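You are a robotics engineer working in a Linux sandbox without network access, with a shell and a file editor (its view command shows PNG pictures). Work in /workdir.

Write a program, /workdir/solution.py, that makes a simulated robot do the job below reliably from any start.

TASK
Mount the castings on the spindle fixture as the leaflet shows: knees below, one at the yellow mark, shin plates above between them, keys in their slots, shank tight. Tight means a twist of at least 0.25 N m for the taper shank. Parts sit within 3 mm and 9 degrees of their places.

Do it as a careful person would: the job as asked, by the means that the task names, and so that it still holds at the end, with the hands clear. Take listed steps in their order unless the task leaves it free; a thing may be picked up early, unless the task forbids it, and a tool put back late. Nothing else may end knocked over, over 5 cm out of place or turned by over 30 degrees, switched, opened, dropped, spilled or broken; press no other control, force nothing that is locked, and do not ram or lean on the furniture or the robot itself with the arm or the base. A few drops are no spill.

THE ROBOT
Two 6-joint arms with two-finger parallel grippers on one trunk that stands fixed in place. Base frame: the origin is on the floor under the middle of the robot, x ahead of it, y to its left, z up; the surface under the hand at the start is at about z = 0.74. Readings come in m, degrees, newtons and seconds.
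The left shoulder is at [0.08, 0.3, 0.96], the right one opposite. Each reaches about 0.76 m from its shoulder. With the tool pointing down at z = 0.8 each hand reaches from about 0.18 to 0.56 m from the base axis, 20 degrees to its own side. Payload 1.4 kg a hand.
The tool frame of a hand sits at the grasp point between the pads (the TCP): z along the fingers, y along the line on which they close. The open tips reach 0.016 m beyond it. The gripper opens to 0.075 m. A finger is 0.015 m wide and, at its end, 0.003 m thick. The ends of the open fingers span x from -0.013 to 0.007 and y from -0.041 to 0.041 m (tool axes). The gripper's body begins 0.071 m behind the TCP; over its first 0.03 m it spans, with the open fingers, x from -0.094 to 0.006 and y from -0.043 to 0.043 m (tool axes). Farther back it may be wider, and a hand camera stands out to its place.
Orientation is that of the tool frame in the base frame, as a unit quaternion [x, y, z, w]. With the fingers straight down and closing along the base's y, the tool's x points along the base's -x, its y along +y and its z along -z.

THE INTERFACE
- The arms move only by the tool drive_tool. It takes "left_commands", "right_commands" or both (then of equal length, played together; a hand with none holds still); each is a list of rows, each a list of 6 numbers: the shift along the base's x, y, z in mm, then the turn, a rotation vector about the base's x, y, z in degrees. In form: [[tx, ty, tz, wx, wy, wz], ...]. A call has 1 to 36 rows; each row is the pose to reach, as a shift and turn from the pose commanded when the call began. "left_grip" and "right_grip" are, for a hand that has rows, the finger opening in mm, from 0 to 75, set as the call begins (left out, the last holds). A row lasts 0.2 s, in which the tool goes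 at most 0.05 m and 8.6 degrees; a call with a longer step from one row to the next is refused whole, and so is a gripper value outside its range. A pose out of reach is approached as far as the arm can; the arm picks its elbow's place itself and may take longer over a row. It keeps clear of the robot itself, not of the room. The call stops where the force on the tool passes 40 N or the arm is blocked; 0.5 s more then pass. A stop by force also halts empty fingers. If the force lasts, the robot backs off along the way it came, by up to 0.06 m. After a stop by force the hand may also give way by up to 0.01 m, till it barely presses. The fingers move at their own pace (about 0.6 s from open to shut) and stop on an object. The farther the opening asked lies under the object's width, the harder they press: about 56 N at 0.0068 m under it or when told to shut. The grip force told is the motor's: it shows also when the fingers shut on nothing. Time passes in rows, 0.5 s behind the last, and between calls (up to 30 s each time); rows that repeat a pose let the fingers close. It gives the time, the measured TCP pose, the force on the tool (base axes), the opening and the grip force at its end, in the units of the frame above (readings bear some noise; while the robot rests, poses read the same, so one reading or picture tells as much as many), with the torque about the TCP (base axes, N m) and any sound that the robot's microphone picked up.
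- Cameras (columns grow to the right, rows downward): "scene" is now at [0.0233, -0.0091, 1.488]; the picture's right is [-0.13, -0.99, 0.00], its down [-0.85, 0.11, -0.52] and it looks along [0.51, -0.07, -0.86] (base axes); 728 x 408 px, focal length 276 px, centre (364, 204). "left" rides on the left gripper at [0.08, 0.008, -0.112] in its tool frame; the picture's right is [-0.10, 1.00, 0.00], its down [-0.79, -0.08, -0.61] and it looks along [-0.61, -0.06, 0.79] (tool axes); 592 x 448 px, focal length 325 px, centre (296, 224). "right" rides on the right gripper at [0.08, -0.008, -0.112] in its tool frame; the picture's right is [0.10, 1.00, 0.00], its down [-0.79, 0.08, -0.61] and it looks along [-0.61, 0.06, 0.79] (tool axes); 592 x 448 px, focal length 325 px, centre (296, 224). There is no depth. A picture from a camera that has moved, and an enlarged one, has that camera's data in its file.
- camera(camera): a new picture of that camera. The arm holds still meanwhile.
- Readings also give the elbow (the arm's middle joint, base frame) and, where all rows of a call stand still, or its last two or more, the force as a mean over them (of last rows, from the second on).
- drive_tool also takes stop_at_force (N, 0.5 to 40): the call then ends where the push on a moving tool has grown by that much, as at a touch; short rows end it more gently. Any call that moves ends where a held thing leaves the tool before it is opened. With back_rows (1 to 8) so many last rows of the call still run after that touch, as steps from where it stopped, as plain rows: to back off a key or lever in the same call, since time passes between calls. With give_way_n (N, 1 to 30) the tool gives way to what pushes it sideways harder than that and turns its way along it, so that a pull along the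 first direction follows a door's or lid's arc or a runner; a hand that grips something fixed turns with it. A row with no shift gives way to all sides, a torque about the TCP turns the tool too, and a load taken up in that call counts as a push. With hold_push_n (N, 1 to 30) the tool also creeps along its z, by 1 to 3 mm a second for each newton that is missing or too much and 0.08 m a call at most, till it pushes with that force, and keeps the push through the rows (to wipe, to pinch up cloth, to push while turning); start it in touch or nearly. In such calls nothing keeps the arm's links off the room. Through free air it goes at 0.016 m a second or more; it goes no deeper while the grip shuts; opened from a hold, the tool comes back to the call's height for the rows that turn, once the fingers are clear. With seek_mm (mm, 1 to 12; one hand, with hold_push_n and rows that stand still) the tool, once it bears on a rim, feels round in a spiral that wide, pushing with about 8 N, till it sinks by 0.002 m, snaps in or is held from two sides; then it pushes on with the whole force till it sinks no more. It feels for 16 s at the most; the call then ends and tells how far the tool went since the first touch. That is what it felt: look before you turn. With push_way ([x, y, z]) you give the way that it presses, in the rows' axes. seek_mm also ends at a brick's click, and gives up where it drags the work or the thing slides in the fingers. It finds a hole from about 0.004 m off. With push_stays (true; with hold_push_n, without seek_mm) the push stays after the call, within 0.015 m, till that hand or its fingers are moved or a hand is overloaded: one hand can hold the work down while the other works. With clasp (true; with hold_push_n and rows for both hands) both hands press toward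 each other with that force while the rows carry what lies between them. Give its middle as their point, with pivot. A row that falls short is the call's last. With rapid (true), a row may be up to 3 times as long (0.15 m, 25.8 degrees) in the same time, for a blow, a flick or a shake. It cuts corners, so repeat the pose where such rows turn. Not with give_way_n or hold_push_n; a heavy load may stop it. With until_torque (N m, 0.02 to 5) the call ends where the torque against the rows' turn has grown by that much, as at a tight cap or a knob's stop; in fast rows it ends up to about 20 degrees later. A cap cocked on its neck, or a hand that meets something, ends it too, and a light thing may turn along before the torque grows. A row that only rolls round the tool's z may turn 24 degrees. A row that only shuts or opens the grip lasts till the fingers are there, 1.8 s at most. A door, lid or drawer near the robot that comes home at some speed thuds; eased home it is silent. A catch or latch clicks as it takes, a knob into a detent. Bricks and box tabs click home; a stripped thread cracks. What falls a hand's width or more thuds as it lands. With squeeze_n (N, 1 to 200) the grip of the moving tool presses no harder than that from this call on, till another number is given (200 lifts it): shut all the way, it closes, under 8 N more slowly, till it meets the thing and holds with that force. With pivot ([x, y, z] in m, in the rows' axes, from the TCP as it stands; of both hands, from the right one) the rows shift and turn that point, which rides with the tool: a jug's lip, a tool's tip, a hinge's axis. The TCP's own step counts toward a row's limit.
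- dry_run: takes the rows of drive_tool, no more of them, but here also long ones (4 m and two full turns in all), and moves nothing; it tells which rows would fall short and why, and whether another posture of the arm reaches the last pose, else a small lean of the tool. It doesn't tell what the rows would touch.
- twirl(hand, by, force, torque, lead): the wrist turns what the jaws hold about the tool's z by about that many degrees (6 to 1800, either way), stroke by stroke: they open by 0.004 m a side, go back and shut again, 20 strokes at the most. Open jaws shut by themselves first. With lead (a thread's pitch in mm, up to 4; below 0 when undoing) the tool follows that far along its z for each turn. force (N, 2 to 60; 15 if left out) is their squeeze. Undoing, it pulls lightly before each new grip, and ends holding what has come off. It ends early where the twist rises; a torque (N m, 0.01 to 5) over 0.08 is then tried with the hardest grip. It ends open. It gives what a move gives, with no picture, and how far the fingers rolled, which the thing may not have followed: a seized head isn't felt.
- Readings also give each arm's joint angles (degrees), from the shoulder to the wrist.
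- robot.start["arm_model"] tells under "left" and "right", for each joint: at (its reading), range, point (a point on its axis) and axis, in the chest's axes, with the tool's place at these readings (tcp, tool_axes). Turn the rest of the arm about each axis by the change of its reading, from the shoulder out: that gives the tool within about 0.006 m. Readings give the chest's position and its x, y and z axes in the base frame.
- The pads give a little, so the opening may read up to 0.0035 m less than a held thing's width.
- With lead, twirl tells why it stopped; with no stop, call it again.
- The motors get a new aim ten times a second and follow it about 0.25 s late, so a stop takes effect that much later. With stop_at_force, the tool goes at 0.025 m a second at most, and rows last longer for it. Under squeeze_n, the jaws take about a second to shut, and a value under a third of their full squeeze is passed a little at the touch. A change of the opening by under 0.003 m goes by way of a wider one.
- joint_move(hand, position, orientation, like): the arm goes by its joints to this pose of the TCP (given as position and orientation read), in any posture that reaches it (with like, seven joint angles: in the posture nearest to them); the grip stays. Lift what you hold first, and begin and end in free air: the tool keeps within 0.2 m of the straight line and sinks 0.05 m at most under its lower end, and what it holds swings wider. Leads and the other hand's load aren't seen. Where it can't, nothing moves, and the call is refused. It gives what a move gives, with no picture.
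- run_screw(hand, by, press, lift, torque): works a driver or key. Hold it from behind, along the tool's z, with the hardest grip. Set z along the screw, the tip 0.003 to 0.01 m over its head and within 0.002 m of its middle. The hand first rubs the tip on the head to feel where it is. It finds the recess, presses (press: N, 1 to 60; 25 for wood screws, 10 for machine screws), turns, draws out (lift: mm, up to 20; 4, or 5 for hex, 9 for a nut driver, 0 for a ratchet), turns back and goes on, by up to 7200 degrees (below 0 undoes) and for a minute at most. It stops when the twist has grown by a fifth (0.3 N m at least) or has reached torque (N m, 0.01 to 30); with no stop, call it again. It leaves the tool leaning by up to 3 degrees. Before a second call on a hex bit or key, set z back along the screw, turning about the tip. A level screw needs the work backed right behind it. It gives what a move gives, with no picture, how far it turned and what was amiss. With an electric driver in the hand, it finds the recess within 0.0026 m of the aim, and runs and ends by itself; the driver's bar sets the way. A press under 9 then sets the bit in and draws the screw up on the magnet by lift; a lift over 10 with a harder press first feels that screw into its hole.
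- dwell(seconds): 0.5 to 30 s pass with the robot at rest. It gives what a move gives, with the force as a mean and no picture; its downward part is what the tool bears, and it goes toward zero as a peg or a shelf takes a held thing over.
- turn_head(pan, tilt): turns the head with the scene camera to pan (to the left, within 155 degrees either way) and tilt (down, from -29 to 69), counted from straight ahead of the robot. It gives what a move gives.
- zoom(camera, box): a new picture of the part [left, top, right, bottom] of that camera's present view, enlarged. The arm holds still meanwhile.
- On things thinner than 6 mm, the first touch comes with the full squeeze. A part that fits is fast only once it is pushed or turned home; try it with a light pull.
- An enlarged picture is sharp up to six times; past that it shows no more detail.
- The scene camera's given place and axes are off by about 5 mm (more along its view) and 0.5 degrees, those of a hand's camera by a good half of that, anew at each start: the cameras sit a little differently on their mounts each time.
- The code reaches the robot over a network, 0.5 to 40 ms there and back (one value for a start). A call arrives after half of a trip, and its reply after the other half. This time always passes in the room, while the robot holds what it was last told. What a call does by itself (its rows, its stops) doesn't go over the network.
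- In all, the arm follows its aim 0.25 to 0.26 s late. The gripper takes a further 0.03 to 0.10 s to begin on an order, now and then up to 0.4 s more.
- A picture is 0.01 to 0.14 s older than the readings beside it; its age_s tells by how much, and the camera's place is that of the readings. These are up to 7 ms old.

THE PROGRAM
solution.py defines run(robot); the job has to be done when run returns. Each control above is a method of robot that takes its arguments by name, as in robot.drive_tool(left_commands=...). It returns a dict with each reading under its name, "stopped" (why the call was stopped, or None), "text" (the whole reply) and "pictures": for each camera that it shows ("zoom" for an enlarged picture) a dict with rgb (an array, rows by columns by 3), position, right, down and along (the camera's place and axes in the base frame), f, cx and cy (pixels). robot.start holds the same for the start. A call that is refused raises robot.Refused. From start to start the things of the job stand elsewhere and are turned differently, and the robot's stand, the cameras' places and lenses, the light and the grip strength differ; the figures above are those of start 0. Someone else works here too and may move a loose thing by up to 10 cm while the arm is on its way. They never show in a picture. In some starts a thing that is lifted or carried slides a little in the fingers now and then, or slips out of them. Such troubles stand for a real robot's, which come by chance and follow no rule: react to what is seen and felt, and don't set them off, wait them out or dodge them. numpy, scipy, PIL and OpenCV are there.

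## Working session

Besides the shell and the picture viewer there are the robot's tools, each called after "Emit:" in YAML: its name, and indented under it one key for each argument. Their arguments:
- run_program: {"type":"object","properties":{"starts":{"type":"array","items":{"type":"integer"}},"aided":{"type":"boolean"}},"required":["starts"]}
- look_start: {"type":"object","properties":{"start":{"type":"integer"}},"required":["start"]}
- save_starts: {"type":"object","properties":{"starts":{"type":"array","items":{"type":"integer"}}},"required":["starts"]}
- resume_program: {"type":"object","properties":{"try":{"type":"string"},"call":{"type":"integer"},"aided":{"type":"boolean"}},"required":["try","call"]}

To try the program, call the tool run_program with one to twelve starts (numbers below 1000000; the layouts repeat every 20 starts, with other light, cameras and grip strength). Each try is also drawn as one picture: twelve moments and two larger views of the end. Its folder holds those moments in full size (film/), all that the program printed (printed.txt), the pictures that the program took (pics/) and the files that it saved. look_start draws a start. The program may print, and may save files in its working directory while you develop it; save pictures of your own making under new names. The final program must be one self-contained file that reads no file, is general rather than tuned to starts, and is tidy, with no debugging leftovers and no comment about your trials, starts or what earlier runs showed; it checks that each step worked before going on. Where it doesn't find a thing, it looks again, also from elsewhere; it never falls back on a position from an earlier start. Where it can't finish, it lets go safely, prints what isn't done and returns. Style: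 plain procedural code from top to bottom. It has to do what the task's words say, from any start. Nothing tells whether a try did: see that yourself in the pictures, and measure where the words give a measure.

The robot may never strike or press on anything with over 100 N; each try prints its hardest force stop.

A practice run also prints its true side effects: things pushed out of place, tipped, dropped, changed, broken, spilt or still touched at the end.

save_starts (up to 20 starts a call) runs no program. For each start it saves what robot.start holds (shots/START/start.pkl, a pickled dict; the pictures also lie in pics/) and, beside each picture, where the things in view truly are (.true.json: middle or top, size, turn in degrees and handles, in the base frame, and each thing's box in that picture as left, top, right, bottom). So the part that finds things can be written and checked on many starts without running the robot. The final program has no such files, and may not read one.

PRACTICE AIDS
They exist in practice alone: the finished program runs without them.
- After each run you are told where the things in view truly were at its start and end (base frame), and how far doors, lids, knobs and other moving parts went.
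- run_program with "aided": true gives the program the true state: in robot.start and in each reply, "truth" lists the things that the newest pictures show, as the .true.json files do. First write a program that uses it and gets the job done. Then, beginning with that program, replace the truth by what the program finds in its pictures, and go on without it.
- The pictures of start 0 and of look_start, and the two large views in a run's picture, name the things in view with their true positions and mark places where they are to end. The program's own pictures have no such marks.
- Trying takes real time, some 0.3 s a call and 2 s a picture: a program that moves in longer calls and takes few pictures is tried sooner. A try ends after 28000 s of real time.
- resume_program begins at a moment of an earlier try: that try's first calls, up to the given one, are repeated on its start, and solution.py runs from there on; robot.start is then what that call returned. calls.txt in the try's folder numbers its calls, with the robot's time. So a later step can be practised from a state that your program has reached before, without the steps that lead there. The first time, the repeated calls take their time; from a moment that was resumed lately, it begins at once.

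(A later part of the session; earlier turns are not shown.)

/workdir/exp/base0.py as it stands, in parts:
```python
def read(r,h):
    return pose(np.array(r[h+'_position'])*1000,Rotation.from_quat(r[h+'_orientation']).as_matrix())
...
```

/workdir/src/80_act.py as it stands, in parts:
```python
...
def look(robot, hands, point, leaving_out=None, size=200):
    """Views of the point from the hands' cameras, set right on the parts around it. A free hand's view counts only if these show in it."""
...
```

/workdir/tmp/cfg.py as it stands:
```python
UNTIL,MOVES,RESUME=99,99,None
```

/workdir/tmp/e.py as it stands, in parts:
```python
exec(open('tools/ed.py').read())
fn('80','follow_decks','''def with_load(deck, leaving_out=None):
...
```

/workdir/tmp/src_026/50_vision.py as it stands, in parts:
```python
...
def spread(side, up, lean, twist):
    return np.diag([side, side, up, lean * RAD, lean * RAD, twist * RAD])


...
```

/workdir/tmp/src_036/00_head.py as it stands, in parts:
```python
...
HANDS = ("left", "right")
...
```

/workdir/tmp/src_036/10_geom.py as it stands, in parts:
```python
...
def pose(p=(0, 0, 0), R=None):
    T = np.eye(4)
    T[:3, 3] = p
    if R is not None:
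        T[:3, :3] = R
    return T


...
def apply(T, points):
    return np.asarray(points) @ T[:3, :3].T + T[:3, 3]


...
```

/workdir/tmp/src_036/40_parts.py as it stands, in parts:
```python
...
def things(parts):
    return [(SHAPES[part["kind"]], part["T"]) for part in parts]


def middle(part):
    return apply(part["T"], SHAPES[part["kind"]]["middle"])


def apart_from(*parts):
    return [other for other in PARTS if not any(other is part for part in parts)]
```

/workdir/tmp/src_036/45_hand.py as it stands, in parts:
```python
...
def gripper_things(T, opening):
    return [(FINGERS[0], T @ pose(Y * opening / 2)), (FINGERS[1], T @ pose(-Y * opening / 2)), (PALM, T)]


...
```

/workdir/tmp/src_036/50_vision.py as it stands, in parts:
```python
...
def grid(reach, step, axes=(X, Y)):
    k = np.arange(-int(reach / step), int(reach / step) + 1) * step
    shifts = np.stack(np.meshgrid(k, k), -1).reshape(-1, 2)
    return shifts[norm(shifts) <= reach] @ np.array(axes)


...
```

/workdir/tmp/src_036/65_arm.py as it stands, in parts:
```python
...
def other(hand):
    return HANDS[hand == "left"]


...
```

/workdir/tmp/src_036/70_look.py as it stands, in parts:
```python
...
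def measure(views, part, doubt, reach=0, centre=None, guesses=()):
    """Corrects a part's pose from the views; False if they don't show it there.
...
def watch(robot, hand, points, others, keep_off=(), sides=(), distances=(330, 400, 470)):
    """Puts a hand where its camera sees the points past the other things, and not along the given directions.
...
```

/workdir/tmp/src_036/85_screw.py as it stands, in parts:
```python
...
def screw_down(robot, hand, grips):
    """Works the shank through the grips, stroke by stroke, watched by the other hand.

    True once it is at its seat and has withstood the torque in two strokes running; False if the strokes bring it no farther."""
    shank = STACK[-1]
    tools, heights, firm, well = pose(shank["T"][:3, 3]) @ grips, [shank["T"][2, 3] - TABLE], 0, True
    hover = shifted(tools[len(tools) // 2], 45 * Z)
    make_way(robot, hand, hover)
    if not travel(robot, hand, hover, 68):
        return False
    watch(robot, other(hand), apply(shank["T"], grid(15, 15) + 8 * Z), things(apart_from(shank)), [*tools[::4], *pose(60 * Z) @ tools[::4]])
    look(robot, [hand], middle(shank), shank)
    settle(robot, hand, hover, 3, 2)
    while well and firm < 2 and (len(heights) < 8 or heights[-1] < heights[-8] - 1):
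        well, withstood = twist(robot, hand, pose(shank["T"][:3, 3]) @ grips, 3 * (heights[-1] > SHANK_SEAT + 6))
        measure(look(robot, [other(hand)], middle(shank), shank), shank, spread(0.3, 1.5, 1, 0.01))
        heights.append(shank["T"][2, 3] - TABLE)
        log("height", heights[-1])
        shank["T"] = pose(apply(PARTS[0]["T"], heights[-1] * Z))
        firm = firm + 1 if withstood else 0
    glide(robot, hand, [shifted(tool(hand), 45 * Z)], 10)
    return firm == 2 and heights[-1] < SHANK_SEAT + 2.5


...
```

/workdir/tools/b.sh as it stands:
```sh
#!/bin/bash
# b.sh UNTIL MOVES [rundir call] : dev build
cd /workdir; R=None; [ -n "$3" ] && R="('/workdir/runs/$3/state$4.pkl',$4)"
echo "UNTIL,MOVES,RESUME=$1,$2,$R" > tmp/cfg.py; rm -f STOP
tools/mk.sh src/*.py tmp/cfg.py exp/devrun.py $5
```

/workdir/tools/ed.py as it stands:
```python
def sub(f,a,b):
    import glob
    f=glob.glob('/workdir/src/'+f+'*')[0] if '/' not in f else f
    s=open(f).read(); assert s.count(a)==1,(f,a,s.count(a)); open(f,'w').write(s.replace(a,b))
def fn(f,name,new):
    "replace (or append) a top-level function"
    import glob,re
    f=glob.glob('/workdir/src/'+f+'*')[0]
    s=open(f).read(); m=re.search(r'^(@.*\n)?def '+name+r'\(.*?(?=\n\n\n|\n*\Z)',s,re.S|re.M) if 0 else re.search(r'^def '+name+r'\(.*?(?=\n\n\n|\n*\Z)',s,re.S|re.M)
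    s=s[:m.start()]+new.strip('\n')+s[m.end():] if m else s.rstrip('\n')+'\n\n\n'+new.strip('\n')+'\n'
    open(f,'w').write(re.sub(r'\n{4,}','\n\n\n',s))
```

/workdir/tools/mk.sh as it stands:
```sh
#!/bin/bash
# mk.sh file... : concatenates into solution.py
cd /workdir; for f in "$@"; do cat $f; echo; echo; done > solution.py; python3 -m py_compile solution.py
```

View /workdir/tmp/a.png

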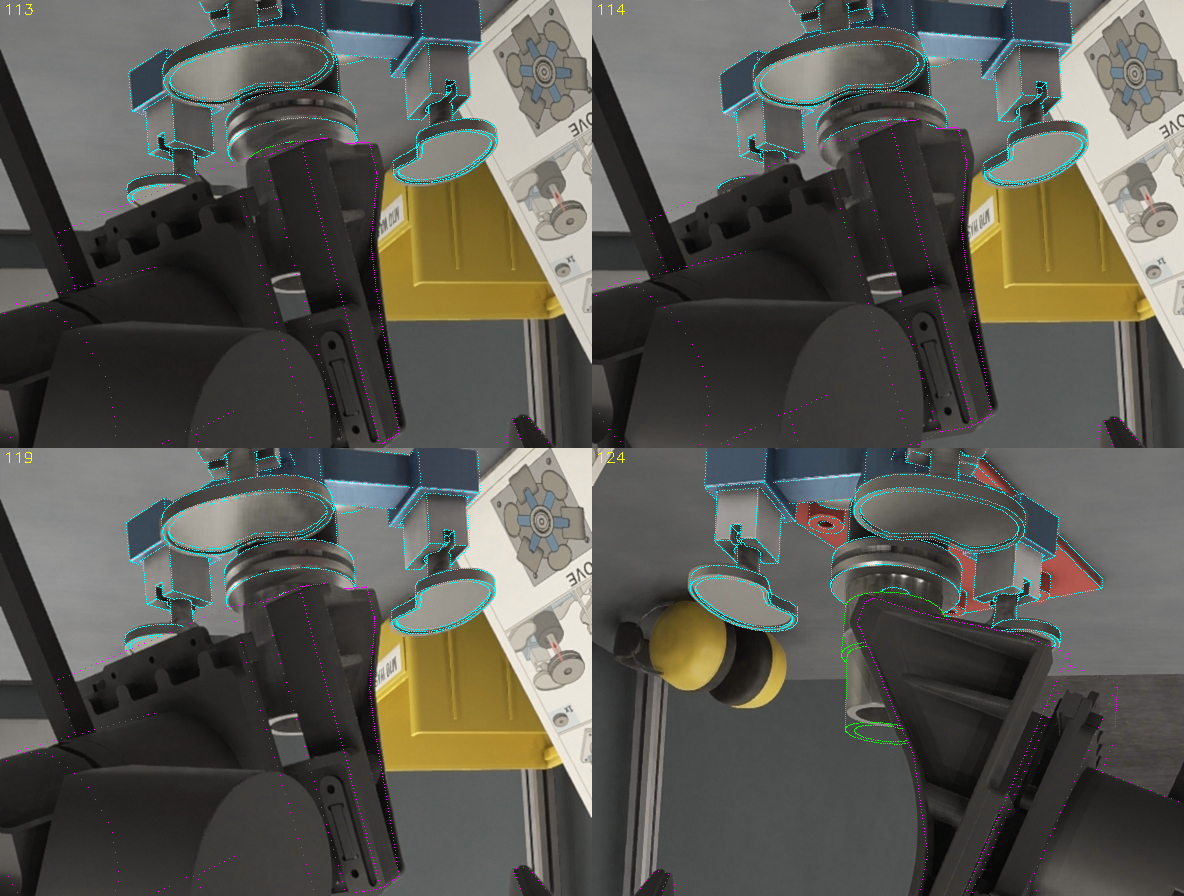

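```bash
cd /workdir; python3 - <<'E'
exec(open('tools/ed.py').read())
sub('85','''    watch(robot, other(hand), apply(shank["T"], grid(15, 15) + 8 * Z), things(apart_from(shank)), [*tools[::4], *pose(60 * Z) @ tools[::4]])
''','''    around = things(apart_from(shank)) + gripper_things(tools[-1], 68)[2:]
    watch(robot, other(hand), apply(shank["T"], grid(15, 15) + 8 * Z), around, [*tools[::4], *pose(60 * Z) @ tools[::4]])
''')
sub('85','''        measure(look(robot, [other(hand)], middle(shank), shank), shank, spread(0.3, 1.5, 1, 0.01))
''','''        measure(look(robot, HANDS, middle(shank), shank), shank, spread(0.3, 1.5, 0.5, 0.01), guesses=[pose(z * Z) for z in (-3, 3, -6)])
''')
E
tools/l.sh 036_start148 70 100; timeout 100 python3 tools/v.py 036_start148 9 0 | head; cat src/45_hand.py | sed -n 40,70p; sed -n '/^def align/,/^def search/p' src/50_vision.py
```

```text
71 measure bush 0.73 [-8.3 -0.4 -3.5] [-0.3 2.5 3.2] #7
71 off [-9.8 -2.5 6.4 -0.2 3.3 3.1] [1.1 -1.5 2.7 -0.2 -0.4 -0.1]
72 down -1.63 [1.5 -3.1 0.2 -0.3 -0.5 -0.2]
76 measure bush 0.78 [0.7 -2.7 1.3] [-0.8 -0.9 -0.9] #8
76 way round bush 191.17 139.31
76 PLACED bush [1 -3 1.3] [-0.8 -1 -0.9]
76 MOVE 1 bush r stop 7.79 19.0 [629.8 -17.8 756.9] tilt 55.0
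78 measure bush 0.0 [0 0 0.] [0 0 0.] #9
78 NOTE failed
86 survey [] #10
86 MOVE 1 bush l stop 8.67 30.6 [629.7 -17.8 756.9] tilt 50.0
88 measure bush 0.67 [0.6 -1 -0.5] [-0.3 -0.3 -1.2] #11
93 pick off [1.3 0.2 2.4]
94 width 29.6 30.6 [1.7 -1 4.5]
95 lifted bush [-1.5 1.1 -0.1] [0.7 -0.4 3.5 -0.2 -0.1 0 ]
99 measure bush 0.73 [-2.5 1.7 -3.7] [-1 -1.1 0.4] #12
99 off [-3 0.6 4.1 -0.4 -1.2 0.8] [1.4 -2.1 2.5 -0.4 -0.4 -0.1]
100 down -2.5 [0.4 -4.1 -0.2 -0.5 -0.4 -0.5]
def hand_points(opening=75):
    return np.r_[finger_points(opening), BODY_POINTS]


def arm_points(hand, T):
    return np.r_[apply(T, hand_points()), (arm_line(hand, T)[:, None] + BALL).reshape(-1, 3)]


def obstacles(parts, *more):
    return cKDTree(np.concatenate([*(apply(T, shape["skin"]) for shape, T in things(parts)), STAND, *CLUTTER, *more]), balanced_tree=False)


def gap(poses, probes, tree, most):
    """How far a body keeps from the obstacles and the table in each pose. Where it comes close, its finer probes are used."""
    gaps, close = np.zeros(len(poses)), np.ones(len(poses), bool)
    for points in probes:
        at = placed(poses[close], points)
        gaps[close] = np.minimum(tree.query(at, distance_upper_bound=most)[0].min(-1), at[..., 2].min(-1) - TABLE + 4).clip(max=most)
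        close, most = (gaps > 1.5) & (gaps < 13), 13
    return gaps


def clearances(hand, tools, opening, tree, most=20):
    """The gaps that the fingers and the rest of the arm keep, for tool poses."""
    fingers = np.array([tools, tools * (1, -1, 1, 1)])
    fingers[..., 3] += fingers[..., 1] * np.reshape(opening, (-1, 1)) / 2
    line = arm_line(hand, tools)
    arm = np.minimum(tree.query(line, distance_upper_bound=ARM_RADIUS + most)[0], line[..., 2] - TABLE + 4).min(-1) - ARM_RADIUS
    return np.minimum(*(gap(T, FINGER_PROBES, tree, most) for T in fingers)), np.minimum(gap(tools, BODY_PROBES, tree, most), arm)


def align(views, things, doubt, others=(), centre=None, scales=(0.8, 0.35, 0.15), first=np.zeros(6)):
    """Moves the things as one, within the doubt, until their edges lie on those of the views.

    Gives the motion, the share of the edges that were found, and how firmly they fix the motion.
    Outlines may look a little swollen or shrunk: that is a seventh unknown beside the motion."""
    centre = apply(things[-1][1], things[-1][0]["middle"]) if centre is None else centre
    doubt = block_diag(doubt, 0.25)
    amount, share, firm = np.r_[first, 0], 0.0, np.zeros((7, 7))
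    for scale in scales:
        change, found = doubt[:6] @ amount, []
        for full in views:
            view = reduced(full, level_for(full, centre, scale))
            points, ways = outline(view, moved(about(centre, change), things), [*others, *view["hands"]])
            if len(points) > 8:
                pixels, normals = across(view, points, ways)
                pull = np.stack([((project(view, points + 0.01 * e) - pixels) * normals).sum(1) * 100 for e in (X, Y, Z)], 1)
                trust = 1 / (0.3 ** 2 + (0.12 * norm(pull)) ** 2) / max(len(points) / 40, 4)
                arms = points - centre - change[:3]
                found.append((np.c_[pull, np.cross(arms, pull), (arms * pull).sum(1) / norm(points.std(0))], trust,
                              *edge_offsets(view, pixels, normals, 5)))
        if not found:
            break
        J, trust, offsets, clear = map(np.concatenate, zip(*found))
        A, first = J @ doubt, amount
        for width in (2.5, 2.0, 1.6, 1.3, 1.0, 1.0, 0.8, 0.8, 0.8):
            votes = clear * np.exp(-0.5 * ((offsets - (A @ (amount - first))[:, None]) / width) ** 2)
            total = votes.sum(1) + 1e-9
            weight = trust * total / (total + 0.15)
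            aim = (votes * offsets).sum(1) / total + A @ first
            amount = np.linalg.solve((A.T * weight) @ A + np.eye(len(amount)), A.T @ (weight * aim))
        share = (clear * np.exp(-0.5 * ((offsets - (A @ (amount - first))[:, None]) / 1.3) ** 2)).max(1).mean()
        firm = (J.T * weight) @ J
    return about(centre, doubt[:6] @ amount), share, (firm - np.outer(firm[6], firm[6]) / (firm[6, 6] + 16))[:6, :6]


def edge_maps(view):
    """For eight directions, how near each pixel is to an edge of that direction."""
    if "maps" not in view:
        gx, gy = view["slope"][..., 0], view["slope"][..., 1]
        size = np.hypot(gx, gy)
        rise = np.maximum(size - 0.7 * cv2.morphologyEx(size, cv2.MORPH_OPEN, np.ones((5, 5))) - 0.3, 0)
        clear = (cv2.Canny((gx * 20).astype("i2"), (gy * 20).astype("i2"), 12, 24, L2gradient=True) > 0) * rise / (rise + 1.2)
        angle = np.arctan2(gy, gx) * 8 / np.pi
        maps = []
        for k in range(8):
            ridge = (clear * (abs((angle - k + 4) % 8 - 4) < 0.95)).astype("f4")
            rings = [cv2.dilate(ridge, cv2.getStructuringElement(cv2.MORPH_ELLIPSE, (n, n))) for n in (3, 5)]
            maps.append(0.2 * ridge + 0.4 * rings[0] + 0.4 * rings[1])
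        view["maps"] = np.pad(maps, ((0, 0), (1, 1), (1, 1)))
    return view["maps"]


def edge_scores(view, points, ways, shifts):
    """The share of the edge points that the view shows, for each of the shifts in space."""
    maps = edge_maps(view)
    pixels, normals = across(view, points, ways)
    k = np.round(np.arctan2(normals[:, 1], normals[:, 0]) * 8 / np.pi).astype(int) % 8
    p, s = apply(inv(view["T"]), points).astype("f4"), (shifts @ view["T"][:3, :3]).astype("f4")
    depth = np.maximum(p[:, 2] + s[:, 2:], 1) / np.float32(view["f"])
    u, v = (np.clip((p[:, i] + s[:, i:i + 1]) / depth + np.float32(view["centre"][i] + 1.5), 0, maps.shape[2 - i] - 1).astype("i4")
            for i in (0, 1))
    return maps[k, v, u].mean(1)


def grid(reach, step, axes=(X, Y)):
    k = np.arange(-int(reach / step), int(reach / step) + 1) * step
    shifts = np.stack(np.meshgrid(k, k), -1).reshape(-1, 2)
    return shifts[norm(shifts) <= reach] @ np.array(axes)


def search(view, things, reach, others=(), level=False, most=400):
```

View /workdir/tmp/a.png

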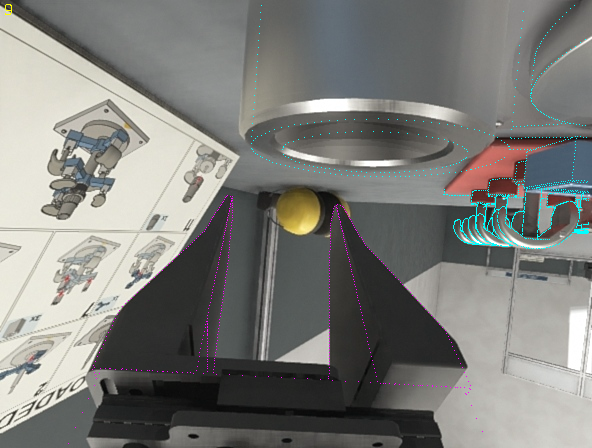

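```bash
cd /workdir; python3 - <<'E'
exec(open('tools/ed.py').read())
sub('85','gripper_things(tools[-1], 68)[2:]','gripper_things(tools[-1], 68)')
E
tools/b.sh 99 99 "" ""; cp -r src tmp/src_037
```

```text
(no output)
```

Emit:
run_program:
  starts: [154,160,162,164,165,173,175,176,178,179]
  aided: true

```text
start 154: the program ran to its end; ended at 1340 s after 777 calls; force stops 0; side effects: none; picture: runs/037_start154/film.png
truly, at the start (base frame, m): star deck middle [0.575, -0.132, 0.752], turned -104.0 degrees; socket bush middle [0.317, 0.277, 0.757], turned 36.0 degrees; small knee casting middle [0.584, 0.407, 0.781], turned -81.0 degrees; socket bush middle [0.384, 0.462, 0.757], turned 16.0 degrees; small knee casting middle [0.611, 0.326, 0.781], turned -73.0 degrees; socket bush middle [0.389, 0.161, 0.757], turned -51.0 degrees; small knee casting middle [0.638, 0.245, 0.781], turned -65.0 degrees; star deck middle [0.592, -0.418, 0.752], turned -149.0 degrees; socket bush middle [0.508, 0.132, 0.757], turned -161.0 degrees; small shin plate middle [0.508, 0.382, 0.77], turned -81.0 degrees; socket bush middle [0.331, 0.397, 0.757], turned 64.0 degrees; small shin plate middle [0.535, 0.301, 0.77], turned -73.0 degrees; socket bush middle [0.311, 0.081, 0.757], turned 67.0 degrees; small shin plate middle [0.561, 0.22, 0.77], turned -65.0 degrees; spacer tube middle [0.27, -0.143, 0.772], turned -57.0 degrees; collar middle [0.373, -0.263, 0.751], turned 14.0 degrees
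truly, at the end (base frame, m): star deck middle [0.485, 0.0, 0.782], turned -90.0 degrees; socket bush middle [0.465, 0.059, 0.881], turned 29.0 degrees; small knee casting middle [0.534, 0.059, 0.819], turned 149.0 degrees; socket bush middle [0.43, 0.0, 0.791], turned -90.0 degrees; small knee casting middle [0.533, -0.061, 0.819], turned 30.0 degrees; socket bush middle [0.566, -0.002, 0.881], turned -91.0 degrees; small knee casting middle [0.429, -0.001, 0.819], turned -90.0 degrees; star deck middle [0.491, -0.012, 0.872], turned -31.0 degrees; socket bush middle [0.533, 0.058, 0.791], turned 150.0 degrees; small shin plate middle [0.568, -0.001, 0.898], turned 90.0 degrees; socket bush middle [0.463, -0.059, 0.881], turned -31.0 degrees; small shin plate middle [0.464, 0.06, 0.898], turned -151.0 degrees; socket bush middle [0.532, -0.06, 0.791], turned 30.0 degrees; small shin plate middle [0.463, -0.06, 0.898], turned -28.0 degrees; spacer tube middle [0.498, -0.001, 0.827], turned -11.0 degrees; collar middle [0.498, -0.001, 0.896], turned 57.0 degrees
stack 18

start 160: the program ran to its end; ended at 1475 s after 825 calls; force stops 0; side effects: none; picture: runs/037_start160/film.png
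truly, at the start (base frame, m): star deck middle [0.568, -0.209, 0.752], turned -88.0 degrees; socket bush middle [0.307, -0.024, 0.757], turned -69.0 degrees; small knee casting middle [0.554, 0.277, 0.78], turned -33.0 degrees; socket bush middle [0.606, 0.016, 0.757], turned 54.0 degrees; small knee casting middle [0.592, 0.23, 0.781], turned -89.0 degrees; socket bush middle [0.393, -0.11, 0.757], turned 143.0 degrees; small knee casting middle [0.592, 0.144, 0.781], turned -83.0 degrees; star deck middle [0.624, -0.462, 0.752], turned 99.0 degrees; socket bush middle [0.434, 0.271, 0.757], turned -43.0 degrees; small shin plate middle [0.511, 0.314, 0.77], turned -99.0 degrees; socket bush middle [0.48, 0.055, 0.757], turned 52.0 degrees; small shin plate middle [0.511, 0.229, 0.77], turned -80.0 degrees; socket bush middle [0.395, -0.17, 0.757], turned 162.0 degrees; small shin plate middle [0.512, 0.144, 0.77], turned -83.0 degrees; spacer tube middle [0.317, -0.126, 0.772], turned -148.0 degrees; collar middle [0.423, -0.252, 0.751], turned -154.0 degrees
truly, at the end (base frame, m): star deck middle [0.484, -0.1, 0.782], turned -90.0 degrees; socket bush middle [0.567, -0.101, 0.881], turned -90.0 degrees; small knee casting middle [0.429, -0.1, 0.819], turned -90.0 degrees; socket bush middle [0.532, -0.041, 0.791], turned -30.0 degrees; small knee casting middle [0.532, -0.039, 0.819], turned 150.0 degrees; socket bush middle [0.43, -0.101, 0.791], turned 90.0 degrees; small knee casting middle [0.532, -0.161, 0.819], turned 31.0 degrees; star deck middle [0.492, -0.088, 0.872], turned -150.0 degrees; socket bush middle [0.464, -0.159, 0.881], turned -30.0 degrees; small shin plate middle [0.568, -0.1, 0.898], turned 90.0 degrees; socket bush middle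 [0.465, -0.041, 0.881], turned 30.0 degrees; small shin plate middle [0.464, -0.04, 0.898], turned -149.0 degrees; socket bush middle [0.532, -0.159, 0.791], turned -150.0 degrees; small shin plate middle [0.463, -0.16, 0.898], turned -30.0 degrees; spacer tube middle [0.497, -0.1, 0.827], turned -133.0 degrees; collar middle [0.497, -0.1, 0.896], turned -141.0 degrees
stack 18

start 162: the program ran to its end; ended at 1503 s after 877 calls; force stops 0; side effects: none; picture: runs/037_start162/film.png
truly, at the start (base frame, m): star deck middle [0.547, -0.297, 0.752], turned -31.0 degrees; socket bush middle [0.471, 0.176, 0.757], turned -132.0 degrees; small knee casting middle [0.637, 0.265, 0.781], turned -99.0 degrees; socket bush middle [0.364, -0.012, 0.757], turned 127.0 degrees; small knee casting middle [0.599, 0.193, 0.77], turned -69.0 degrees; socket bush middle [0.383, -0.22, 0.757], turned 99.0 degrees; small knee casting middle [0.637, 0.095, 0.781], turned -83.0 degrees; star deck middle [0.555, -0.504, 0.752], turned 3.0 degrees; socket bush middle [0.391, 0.198, 0.757], turned 155.0 degrees; small shin plate middle [0.557, 0.265, 0.77], turned -99.0 degrees; socket bush middle [0.759, 0.165, 0.757], turned -177.0 degrees; small shin plate middle [0.556, 0.179, 0.77], turned -80.0 degrees; socket bush middle [0.406, 0.255, 0.757], turned 101.0 degrees; small shin plate middle [0.557, 0.095, 0.77], turned -83.0 degrees; spacer tube middle [0.376, -0.118, 0.772], turned -50.0 degrees; rack flange middle [0.387, -0.394, 0.745], turned -29.0 degrees
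truly, at the end (base frame, m): star deck middle [0.535, -0.1, 0.782], turned -90.0 degrees; socket bush middle [0.582, -0.159, 0.791], turned -150.0 degrees; small knee casting middle [0.583, -0.04, 0.819], turned 150.0 degrees; small knee casting middle [0.479, -0.1, 0.819], turned -90.0 degrees; socket bush middle [0.616, -0.099, 0.881], turned 90.0 degrees; small knee casting middle [0.583, -0.16, 0.819], turned 30.0 degrees; star deck middle [0.561, -0.1, 0.872], turned 90.0 degrees; socket bush middle [0.48, -0.1, 0.791], turned 90.0 degrees; small shin plate middle [0.618, -0.099, 0.898], turned 91.0 degrees; socket bush middle [0.513, -0.041, 0.881], turned -149.0 degrees; small shin plate middle [0.512, -0.041, 0.898], turned -147.0 degrees; socket bush middle [0.514, -0.159, 0.881], turned 150.0 degrees; small shin plate middle [0.513, -0.161, 0.898], turned -30.0 degrees; spacer tube middle [0.549, -0.1, 0.827], turned -24.0 degrees; collar middle [0.548, -0.1, 0.896], turned 7.0 degrees; rack flange middle [0.549, -0.1, 0.912], turned 15.0 degrees
stack 18

start 164: the program ran to its end; ended at 1192 s after 713 calls; force stops 0; side effects: none; picture: runs/037_start164/film.png
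truly, at the start (base frame, m): star deck middle [0.561, -0.109, 0.752], turned 113.0 degrees; socket bush middle [0.338, 0.226, 0.757], turned 147.0 degrees; small knee casting middle [0.578, 0.501, 0.781], turned -103.0 degrees; socket bush middle [0.44, 0.251, 0.757], turned 64.0 degrees; socket bush middle [0.382, 0.057, 0.757], turned -53.0 degrees; small knee casting middle [0.566, 0.331, 0.781], turned -87.0 degrees; star deck middle [0.6, -0.381, 0.752], turned 38.0 degrees; socket bush middle [0.334, 0.357, 0.757], turned -37.0 degrees; small shin plate middle [0.498, 0.507, 0.77], turned -103.0 degrees; socket bush middle [0.315, 0.161, 0.757], turned -54.0 degrees; small shin plate middle [0.492, 0.422, 0.77], turned -95.0 degrees; socket bush middle [0.541, 0.249, 0.757], turned 48.0 degrees; small shin plate middle [0.486, 0.337, 0.77], turned -87.0 degrees; spacer tube middle [0.62, 0.184, 0.772], turned -144.0 degrees; collar middle [0.384, -0.208, 0.751], turned 81.0 degrees; rack flange middle [0.366, -0.318, 0.745], turned -103.0 degrees
truly, at the end (base frame, m): star deck middle [0.505, 0.112, 0.782], turned 149.0 degrees; socket bush middle [0.43, 0.101, 0.791], turned 89.0 degrees; small knee casting middle [0.534, 0.16, 0.819], turned 150.0 degrees; socket bush middle [0.566, 0.1, 0.881], turned 90.0 degrees; small knee casting middle [0.429, 0.101, 0.819], turned -90.0 degrees; socket bush middle [0.531, 0.041, 0.791], turned -151.0 degrees; small knee casting middle [0.532, 0.04, 0.819], turned 29.0 degrees; star deck middle [0.511, 0.1, 0.872], turned 90.0 degrees; socket bush middle [0.463, 0.041, 0.881], turned -30.0 degrees; small shin plate middle [0.464, 0.161, 0.898], turned -149.0 degrees; socket bush middle [0.533, 0.158, 0.791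], turned -31.0 degrees; small shin plate middle [0.568, 0.101, 0.898], turned 89.0 degrees; socket bush middle [0.465, 0.16, 0.881], turned 30.0 degrees; small shin plate middle [0.462, 0.04, 0.898], turned -29.0 degrees; spacer tube middle [0.499, 0.1, 0.827], turned -132.0 degrees; collar middle [0.499, 0.1, 0.896], turned 113.0 degrees
stack 18

start 165: the program ran to its end; ended at 1510 s after 815 calls; force stops 0; side effects: none; picture: runs/037_start165/film.png
truly, at the start (base frame, m): star deck middle [0.503, -0.275, 0.752], turned -23.0 degrees; socket bush middle [0.275, 0.339, 0.757], turned 156.0 degrees; small knee casting middle [0.575, 0.195, 0.781], turned -106.0 degrees; socket bush middle [0.348, -0.11, 0.757], turned -92.0 degrees; small knee casting middle [0.564, 0.11, 0.781], turned -98.0 degrees; socket bush middle [0.321, 0.083, 0.757], turned -122.0 degrees; small knee casting middle [0.455, 0.007, 0.781], turned -18.0 degrees; star deck middle [0.495, -0.459, 0.752], turned -180.0 degrees; socket bush middle [0.318, -0.052, 0.757], turned 11.0 degrees; small shin plate middle [0.495, 0.205, 0.77], turned -106.0 degrees; socket bush middle [0.373, 0.369, 0.757], turned 46.0 degrees; small shin plate middle [0.484, 0.12, 0.77], turned -98.0 degrees; socket bush middle [0.339, -0.166, 0.757], turned -129.0 degrees; small shin plate middle [0.474, 0.037, 0.77], turned -110.0 degrees; spacer tube middle [0.26, -0.167, 0.772], turned 139.0 degrees; rack flange middle [0.298, -0.412, 0.745], turned 96.0 degrees
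truly, at the end (base frame, m): star deck middle [0.435, -0.1, 0.782], turned -91.0 degrees; socket bush middle [0.38, -0.1, 0.791], turned 89.0 degrees; small knee casting middle [0.484, -0.041, 0.819], turned 152.0 degrees; small knee casting middle [0.378, -0.099, 0.819], turned -92.0 degrees; socket bush middle [0.516, -0.1, 0.881], turned -91.0 degrees; small knee casting middle [0.482, -0.161, 0.819], turned 29.0 degrees; star deck middle [0.441, -0.088, 0.872], turned -150.0 degrees; socket bush middle [0.415, -0.041, 0.881], turned 30.0 degrees; small shin plate middle [0.414, -0.04, 0.898], turned -147.0 degrees; socket bush middle [0.414, -0.159, 0.881], turned -30.0 degrees; small shin plate middle [0.414, -0.16, 0.898], turned -30.0 degrees; socket bush middle [0.481, -0.16, 0.791], turned -151.0 degrees; small shin plate middle [0.518, -0.099, 0.898], turned 89.0 degrees; spacer tube middle [0.448, -0.1, 0.827], turned 157.0 degrees; collar middle [0.448, -0.1, 0.896], turned 173.0 degrees; rack flange middle [0.448, -0.1, 0.912], turned 167.0 degrees
stack 18

start 173: the program ran to its end; ended at 1417 s after 815 calls; force stops 0; side effects: none; picture: runs/037_start173/film.png
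truly, at the start (base frame, m): star deck middle [0.513, -0.16, 0.752], turned -109.0 degrees; socket bush middle [0.316, 0.141, 0.757], turned 10.0 degrees; small knee casting middle [0.583, 0.328, 0.78], turned 12.0 degrees; socket bush middle [0.402, 0.146, 0.757], turned 51.0 degrees; small knee casting middle [0.62, 0.273, 0.781], turned -76.0 degrees; socket bush middle [0.354, 0.026, 0.757], turned 0.0 degrees; small knee casting middle [0.614, 0.188, 0.781], turned -87.0 degrees; star deck middle [0.583, -0.485, 0.752], turned 70.0 degrees; socket bush middle [0.315, 0.202, 0.757], turned -117.0 degrees; small shin plate middle [0.547, 0.364, 0.77], turned -103.0 degrees; socket bush middle [0.539, 0.504, 0.757], turned -63.0 degrees; small shin plate middle [0.54, 0.279, 0.77], turned -95.0 degrees; socket bush middle [0.322, 0.403, 0.757], turned -123.0 degrees; small shin plate middle [0.534, 0.194, 0.77], turned -87.0 degrees; spacer tube middle [0.629, 0.027, 0.772], turned 49.0 degrees; collar middle [0.403, -0.344, 0.751], turned 9.0 degrees
truly, at the end (base frame, m): star deck middle [0.485, 0.0, 0.782], turned -91.0 degrees; socket bush middle [0.465, -0.06, 0.881], turned -29.0 degrees; small knee casting middle [0.429, 0.002, 0.819], turned -91.0 degrees; socket bush middle [0.566, 0.002, 0.881], turned 91.0 degrees; small knee casting middle [0.532, -0.061, 0.819], turned 29.0 degrees; socket bush middle [0.463, 0.058, 0.881], turned 31.0 degrees; small knee casting middle [0.534, 0.059, 0.819], turned 150.0 degrees; star deck middle [0.491, 0.011, 0.872], turned -149.0 degrees; socket bush middle [0.531, -0.06, 0.791], turned -151.0 degrees; small shin plate middle [0.568, 0.002, 0.898], turned 91.0 degrees; socket bush middle [0.43, 0.001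, 0.791], turned -91.0 degrees; small shin plate middle [0.462, 0.059, 0.898], turned -148.0 degrees; socket bush middle [0.533, 0.058, 0.791], turned 149.0 degrees; small shin plate middle [0.464, -0.061, 0.898], turned -29.0 degrees; spacer tube middle [0.499, 0.0, 0.827], turned 12.0 degrees; collar middle [0.499, 0.001, 0.896], turned 58.0 degrees
stack 18

start 175: the program ran to its end; ended at 1545 s after 900 calls; force stops 0; side effects: none; picture: runs/037_start175/film.png
truly, at the start (base frame, m): star deck middle [0.557, -0.183, 0.752], turned -143.0 degrees; socket bush middle [0.368, 0.171, 0.757], turned -1.0 degrees; small knee casting middle [0.594, 0.39, 0.781], turned -86.0 degrees; socket bush middle [0.327, 0.053, 0.757], turned 49.0 degrees; small knee casting middle [0.613, 0.307, 0.781], turned -78.0 degrees; socket bush middle [0.546, 0.127, 0.757], turned 93.0 degrees; small knee casting middle [0.765, 0.322, 0.759], turned 132.0 degrees; star deck middle [0.492, -0.466, 0.752], turned 42.0 degrees; socket bush middle [0.307, 0.208, 0.757], turned -76.0 degrees; small shin plate middle [0.516, 0.372, 0.77], turned -86.0 degrees; socket bush middle [0.431, 0.385, 0.757], turned 70.0 degrees; small shin plate middle [0.535, 0.289, 0.77], turned -78.0 degrees; socket bush middle [0.333, 0.258, 0.757], turned 6.0 degrees; small shin plate middle [0.554, 0.206, 0.77], turned -70.0 degrees; spacer tube middle [0.404, -0.132, 0.772], turned -113.0 degrees; collar middle [0.35, -0.066, 0.751], turned 76.0 degrees
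truly, at the end (base frame, m): star deck middle [0.485, 0.0, 0.782], turned -90.0 degrees; socket bush middle [0.464, -0.06, 0.881], turned -30.0 degrees; small knee casting middle [0.534, 0.059, 0.819], turned 149.0 degrees; socket bush middle [0.532, -0.06, 0.791], turned 30.0 degrees; small knee casting middle [0.533, -0.061, 0.819], turned 30.0 degrees; socket bush middle [0.533, 0.058, 0.791], turned 150.0 degrees; small knee casting middle [0.429, 0.0, 0.819], turned -92.0 degrees; star deck middle [0.511, 0.0, 0.872], turned 90.0 degrees; socket bush middle [0.464, 0.059, 0.881], turned -150.0 degrees; small shin plate middle [0.567, -0.001, 0.898], turned 92.0 degrees; socket bush middle [0.566, -0.001, 0.881], turned 90.0 degrees; small shin plate middle [0.463, 0.061, 0.898], turned -150.0 degrees; socket bush middle [0.43, 0.0, 0.791], turned -91.0 degrees; small shin plate middle [0.464, -0.061, 0.898], turned -30.0 degrees; spacer tube middle [0.498, -0.001, 0.827], turned -98.0 degrees; collar middle [0.499, 0.001, 0.896], turned 60.0 degrees
stack 18

start 176: the program ran to its end; ended at 1459 s after 820 calls; force stops 0; side effects: none; picture: runs/037_start176/film.png
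truly, at the start (base frame, m): star deck middle [0.536, -0.215, 0.752], turned -109.0 degrees; socket bush middle [0.747, 0.17, 0.757], turned 100.0 degrees; small knee casting middle [0.576, 0.292, 0.781], turned -97.0 degrees; socket bush middle [0.415, 0.246, 0.757], turned -137.0 degrees; small knee casting middle [0.579, 0.207, 0.781], turned -89.0 degrees; socket bush middle [0.371, 0.085, 0.757], turned 92.0 degrees; small knee casting middle [0.61, 0.081, 0.767], turned 171.0 degrees; star deck middle [0.58, -0.481, 0.752], turned -153.0 degrees; socket bush middle [0.425, 0.119, 0.757], turned 117.0 degrees; small shin plate middle [0.496, 0.289, 0.77], turned -97.0 degrees; socket bush middle [0.39, 0.036, 0.757], turned 6.0 degrees; small shin plate middle [0.498, 0.204, 0.77], turned -89.0 degrees; socket bush middle [0.373, 0.175, 0.757], turned -175.0 degrees; small shin plate middle [0.497, 0.095, 0.77], turned 39.0 degrees; spacer tube middle [0.381, -0.351, 0.772], turned 56.0 degrees; collar middle [0.343, -0.031, 0.751], turned 21.0 degrees
truly, at the end (base frame, m): star deck middle [0.485, -0.05, 0.782], turned -90.0 degrees; socket bush middle [0.463, -0.109, 0.881], turned -31.0 degrees; small knee casting middle [0.533, 0.011, 0.819], turned 150.0 degrees; socket bush middle [0.533, -0.109, 0.791], turned -150.0 degrees; small knee casting middle [0.534, -0.11, 0.819], turned 30.0 degrees; socket bush middle [0.566, -0.052, 0.881], turned 88.0 degrees; small knee casting middle [0.429, -0.049, 0.819], turned -89.0 degrees; star deck middle [0.491, -0.062, 0.872], turned -31.0 degrees; socket bush middle [0.43, -0.049, 0.791], turned 90.0 degrees; small shin plate middle [0.465, 0.012, 0.898], turned -151.0 degrees; socket bush middle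 [0.465, 0.01, 0.881], turned 29.0 degrees; small shin plate middle [0.463, -0.11, 0.898], turned -29.0 degrees; socket bush middle [0.533, 0.009, 0.791], turned 150.0 degrees; small shin plate middle [0.568, -0.052, 0.898], turned 86.0 degrees; spacer tube middle [0.498, -0.05, 0.827], turned 70.0 degrees; collar middle [0.498, -0.049, 0.896], turned 21.0 degrees
stack 18

start 178: the program ran to its end; ended at 1450 s after 822 calls; force stops 0; side effects: none; picture: runs/037_start178/film.png
truly, at the start (base frame, m): star deck middle [0.6, -0.314, 0.752], turned 54.0 degrees; socket bush middle [0.338, 0.112, 0.757], turned -170.0 degrees; small knee casting middle [0.642, 0.276, 0.781], turned -98.0 degrees; socket bush middle [0.316, 0.292, 0.757], turned 97.0 degrees; small knee casting middle [0.644, 0.19, 0.781], turned -90.0 degrees; socket bush middle [0.518, 0.021, 0.757], turned -5.0 degrees; small knee casting middle [0.646, 0.105, 0.781], turned -82.0 degrees; star deck middle [0.61, -0.531, 0.752], turned 93.0 degrees; socket bush middle [0.366, 0.255, 0.757], turned 61.0 degrees; small shin plate middle [0.547, 0.266, 0.77], turned -33.0 degrees; socket bush middle [0.354, -0.076, 0.757], turned -65.0 degrees; small shin plate middle [0.564, 0.188, 0.77], turned -90.0 degrees; socket bush middle [0.434, 0.064, 0.757], turned -151.0 degrees; small shin plate middle [0.566, 0.103, 0.77], turned -82.0 degrees; spacer tube middle [0.398, -0.254, 0.772], turned -76.0 degrees; collar middle [0.448, -0.45, 0.751], turned 149.0 degrees
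truly, at the end (base frame, m): star deck middle [0.505, -0.111, 0.782], turned 31.0 degrees; socket bush middle [0.43, -0.1, 0.791], turned 91.0 degrees; small knee casting middle [0.534, -0.16, 0.819], turned 31.0 degrees; socket bush middle [0.464, -0.041, 0.881], turned 29.0 degrees; small knee casting middle [0.532, -0.04, 0.819], turned 150.0 degrees; socket bush middle [0.533, -0.159, 0.791], turned 31.0 degrees; small knee casting middle [0.429, -0.1, 0.819], turned -90.0 degrees; star deck middle [0.491, -0.088, 0.872], turned -151.0 degrees; socket bush middle [0.566, -0.1, 0.881], turned 89.0 degrees; small shin plate middle [0.463, -0.039, 0.898], turned -151.0 degrees; small shin plate middle [0.568, -0.1, 0.898], turned 89.0 degrees; socket bush middle [0.464, -0.158, 0.881], turned 149.0 degrees; small shin plate middle [0.463, -0.159, 0.898], turned -31.0 degrees; spacer tube middle [0.498, -0.1, 0.827], turned -72.0 degrees; collar middle [0.497, -0.101, 0.896], turned -165.0 degrees; rack flange middle [0.498, -0.1, 0.912], turned -100.0 degrees
stack 18

start 179: the program ran to its end; ended at 1187 s after 691 calls; force stops 0; side effects: none; picture: runs/037_start179/film.png
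truly, at the start (base frame, m): star deck middle [0.536, -0.311, 0.752], turned -93.0 degrees; socket bush middle [0.375, 0.026, 0.757], turned -150.0 degrees; small knee casting middle [0.578, 0.259, 0.781], turned -101.0 degrees; socket bush middle [0.33, -0.122, 0.757], turned -5.0 degrees; small knee casting middle [0.576, 0.174, 0.781], turned -93.0 degrees; socket bush middle [0.398, -0.055, 0.757], turned -133.0 degrees; small knee casting middle [0.573, 0.089, 0.781], turned -85.0 degrees; star deck middle [0.578, -0.55, 0.752], turned 115.0 degrees; socket bush middle [0.411, 0.176, 0.757], turned 79.0 degrees; small shin plate middle [0.488, 0.275, 0.77], turned 60.0 degrees; socket bush middle [0.396, 0.366, 0.757], turned -32.0 degrees; small shin plate middle [0.495, 0.176, 0.77], turned -93.0 degrees; socket bush middle [0.336, -0.025, 0.757], turned -160.0 degrees; small shin plate middle [0.493, 0.091, 0.77], turned -85.0 degrees; spacer tube middle [0.653, -0.157, 0.772], turned 132.0 degrees; collar middle [0.406, -0.357, 0.751], turned 130.0 degrees
truly, at the end (base frame, m): star deck middle [0.485, -0.1, 0.782], turned -90.0 degrees; socket bush middle [0.464, -0.16, 0.881], turned 150.0 degrees; small knee casting middle [0.532, -0.039, 0.819], turned 150.0 degrees; socket bush middle [0.566, -0.101, 0.881], turned -89.0 degrees; small knee casting middle [0.429, -0.099, 0.819], turned -90.0 degrees; socket bush middle [0.532, -0.159, 0.791], turned -150.0 degrees; small knee casting middle [0.533, -0.159, 0.819], turned 31.0 degrees; star deck middle [0.491, -0.089, 0.872], turned -150.0 degrees; socket bush middle [0.43, -0.099, 0.791], turned 90.0 degrees; small shin plate middle [0.567, -0.101, 0.898], turned 92.0 degrees; socket bush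 middle [0.532, -0.041, 0.791], turned -30.0 degrees; small shin plate middle [0.464, -0.041, 0.898], turned -150.0 degrees; socket bush middle [0.464, -0.042, 0.881], turned -150.0 degrees; small shin plate middle [0.464, -0.161, 0.898], turned -31.0 degrees; spacer tube middle [0.498, -0.1, 0.827], turned 109.0 degrees; collar middle [0.498, -0.099, 0.896], turned 171.0 degrees
stack 18
```

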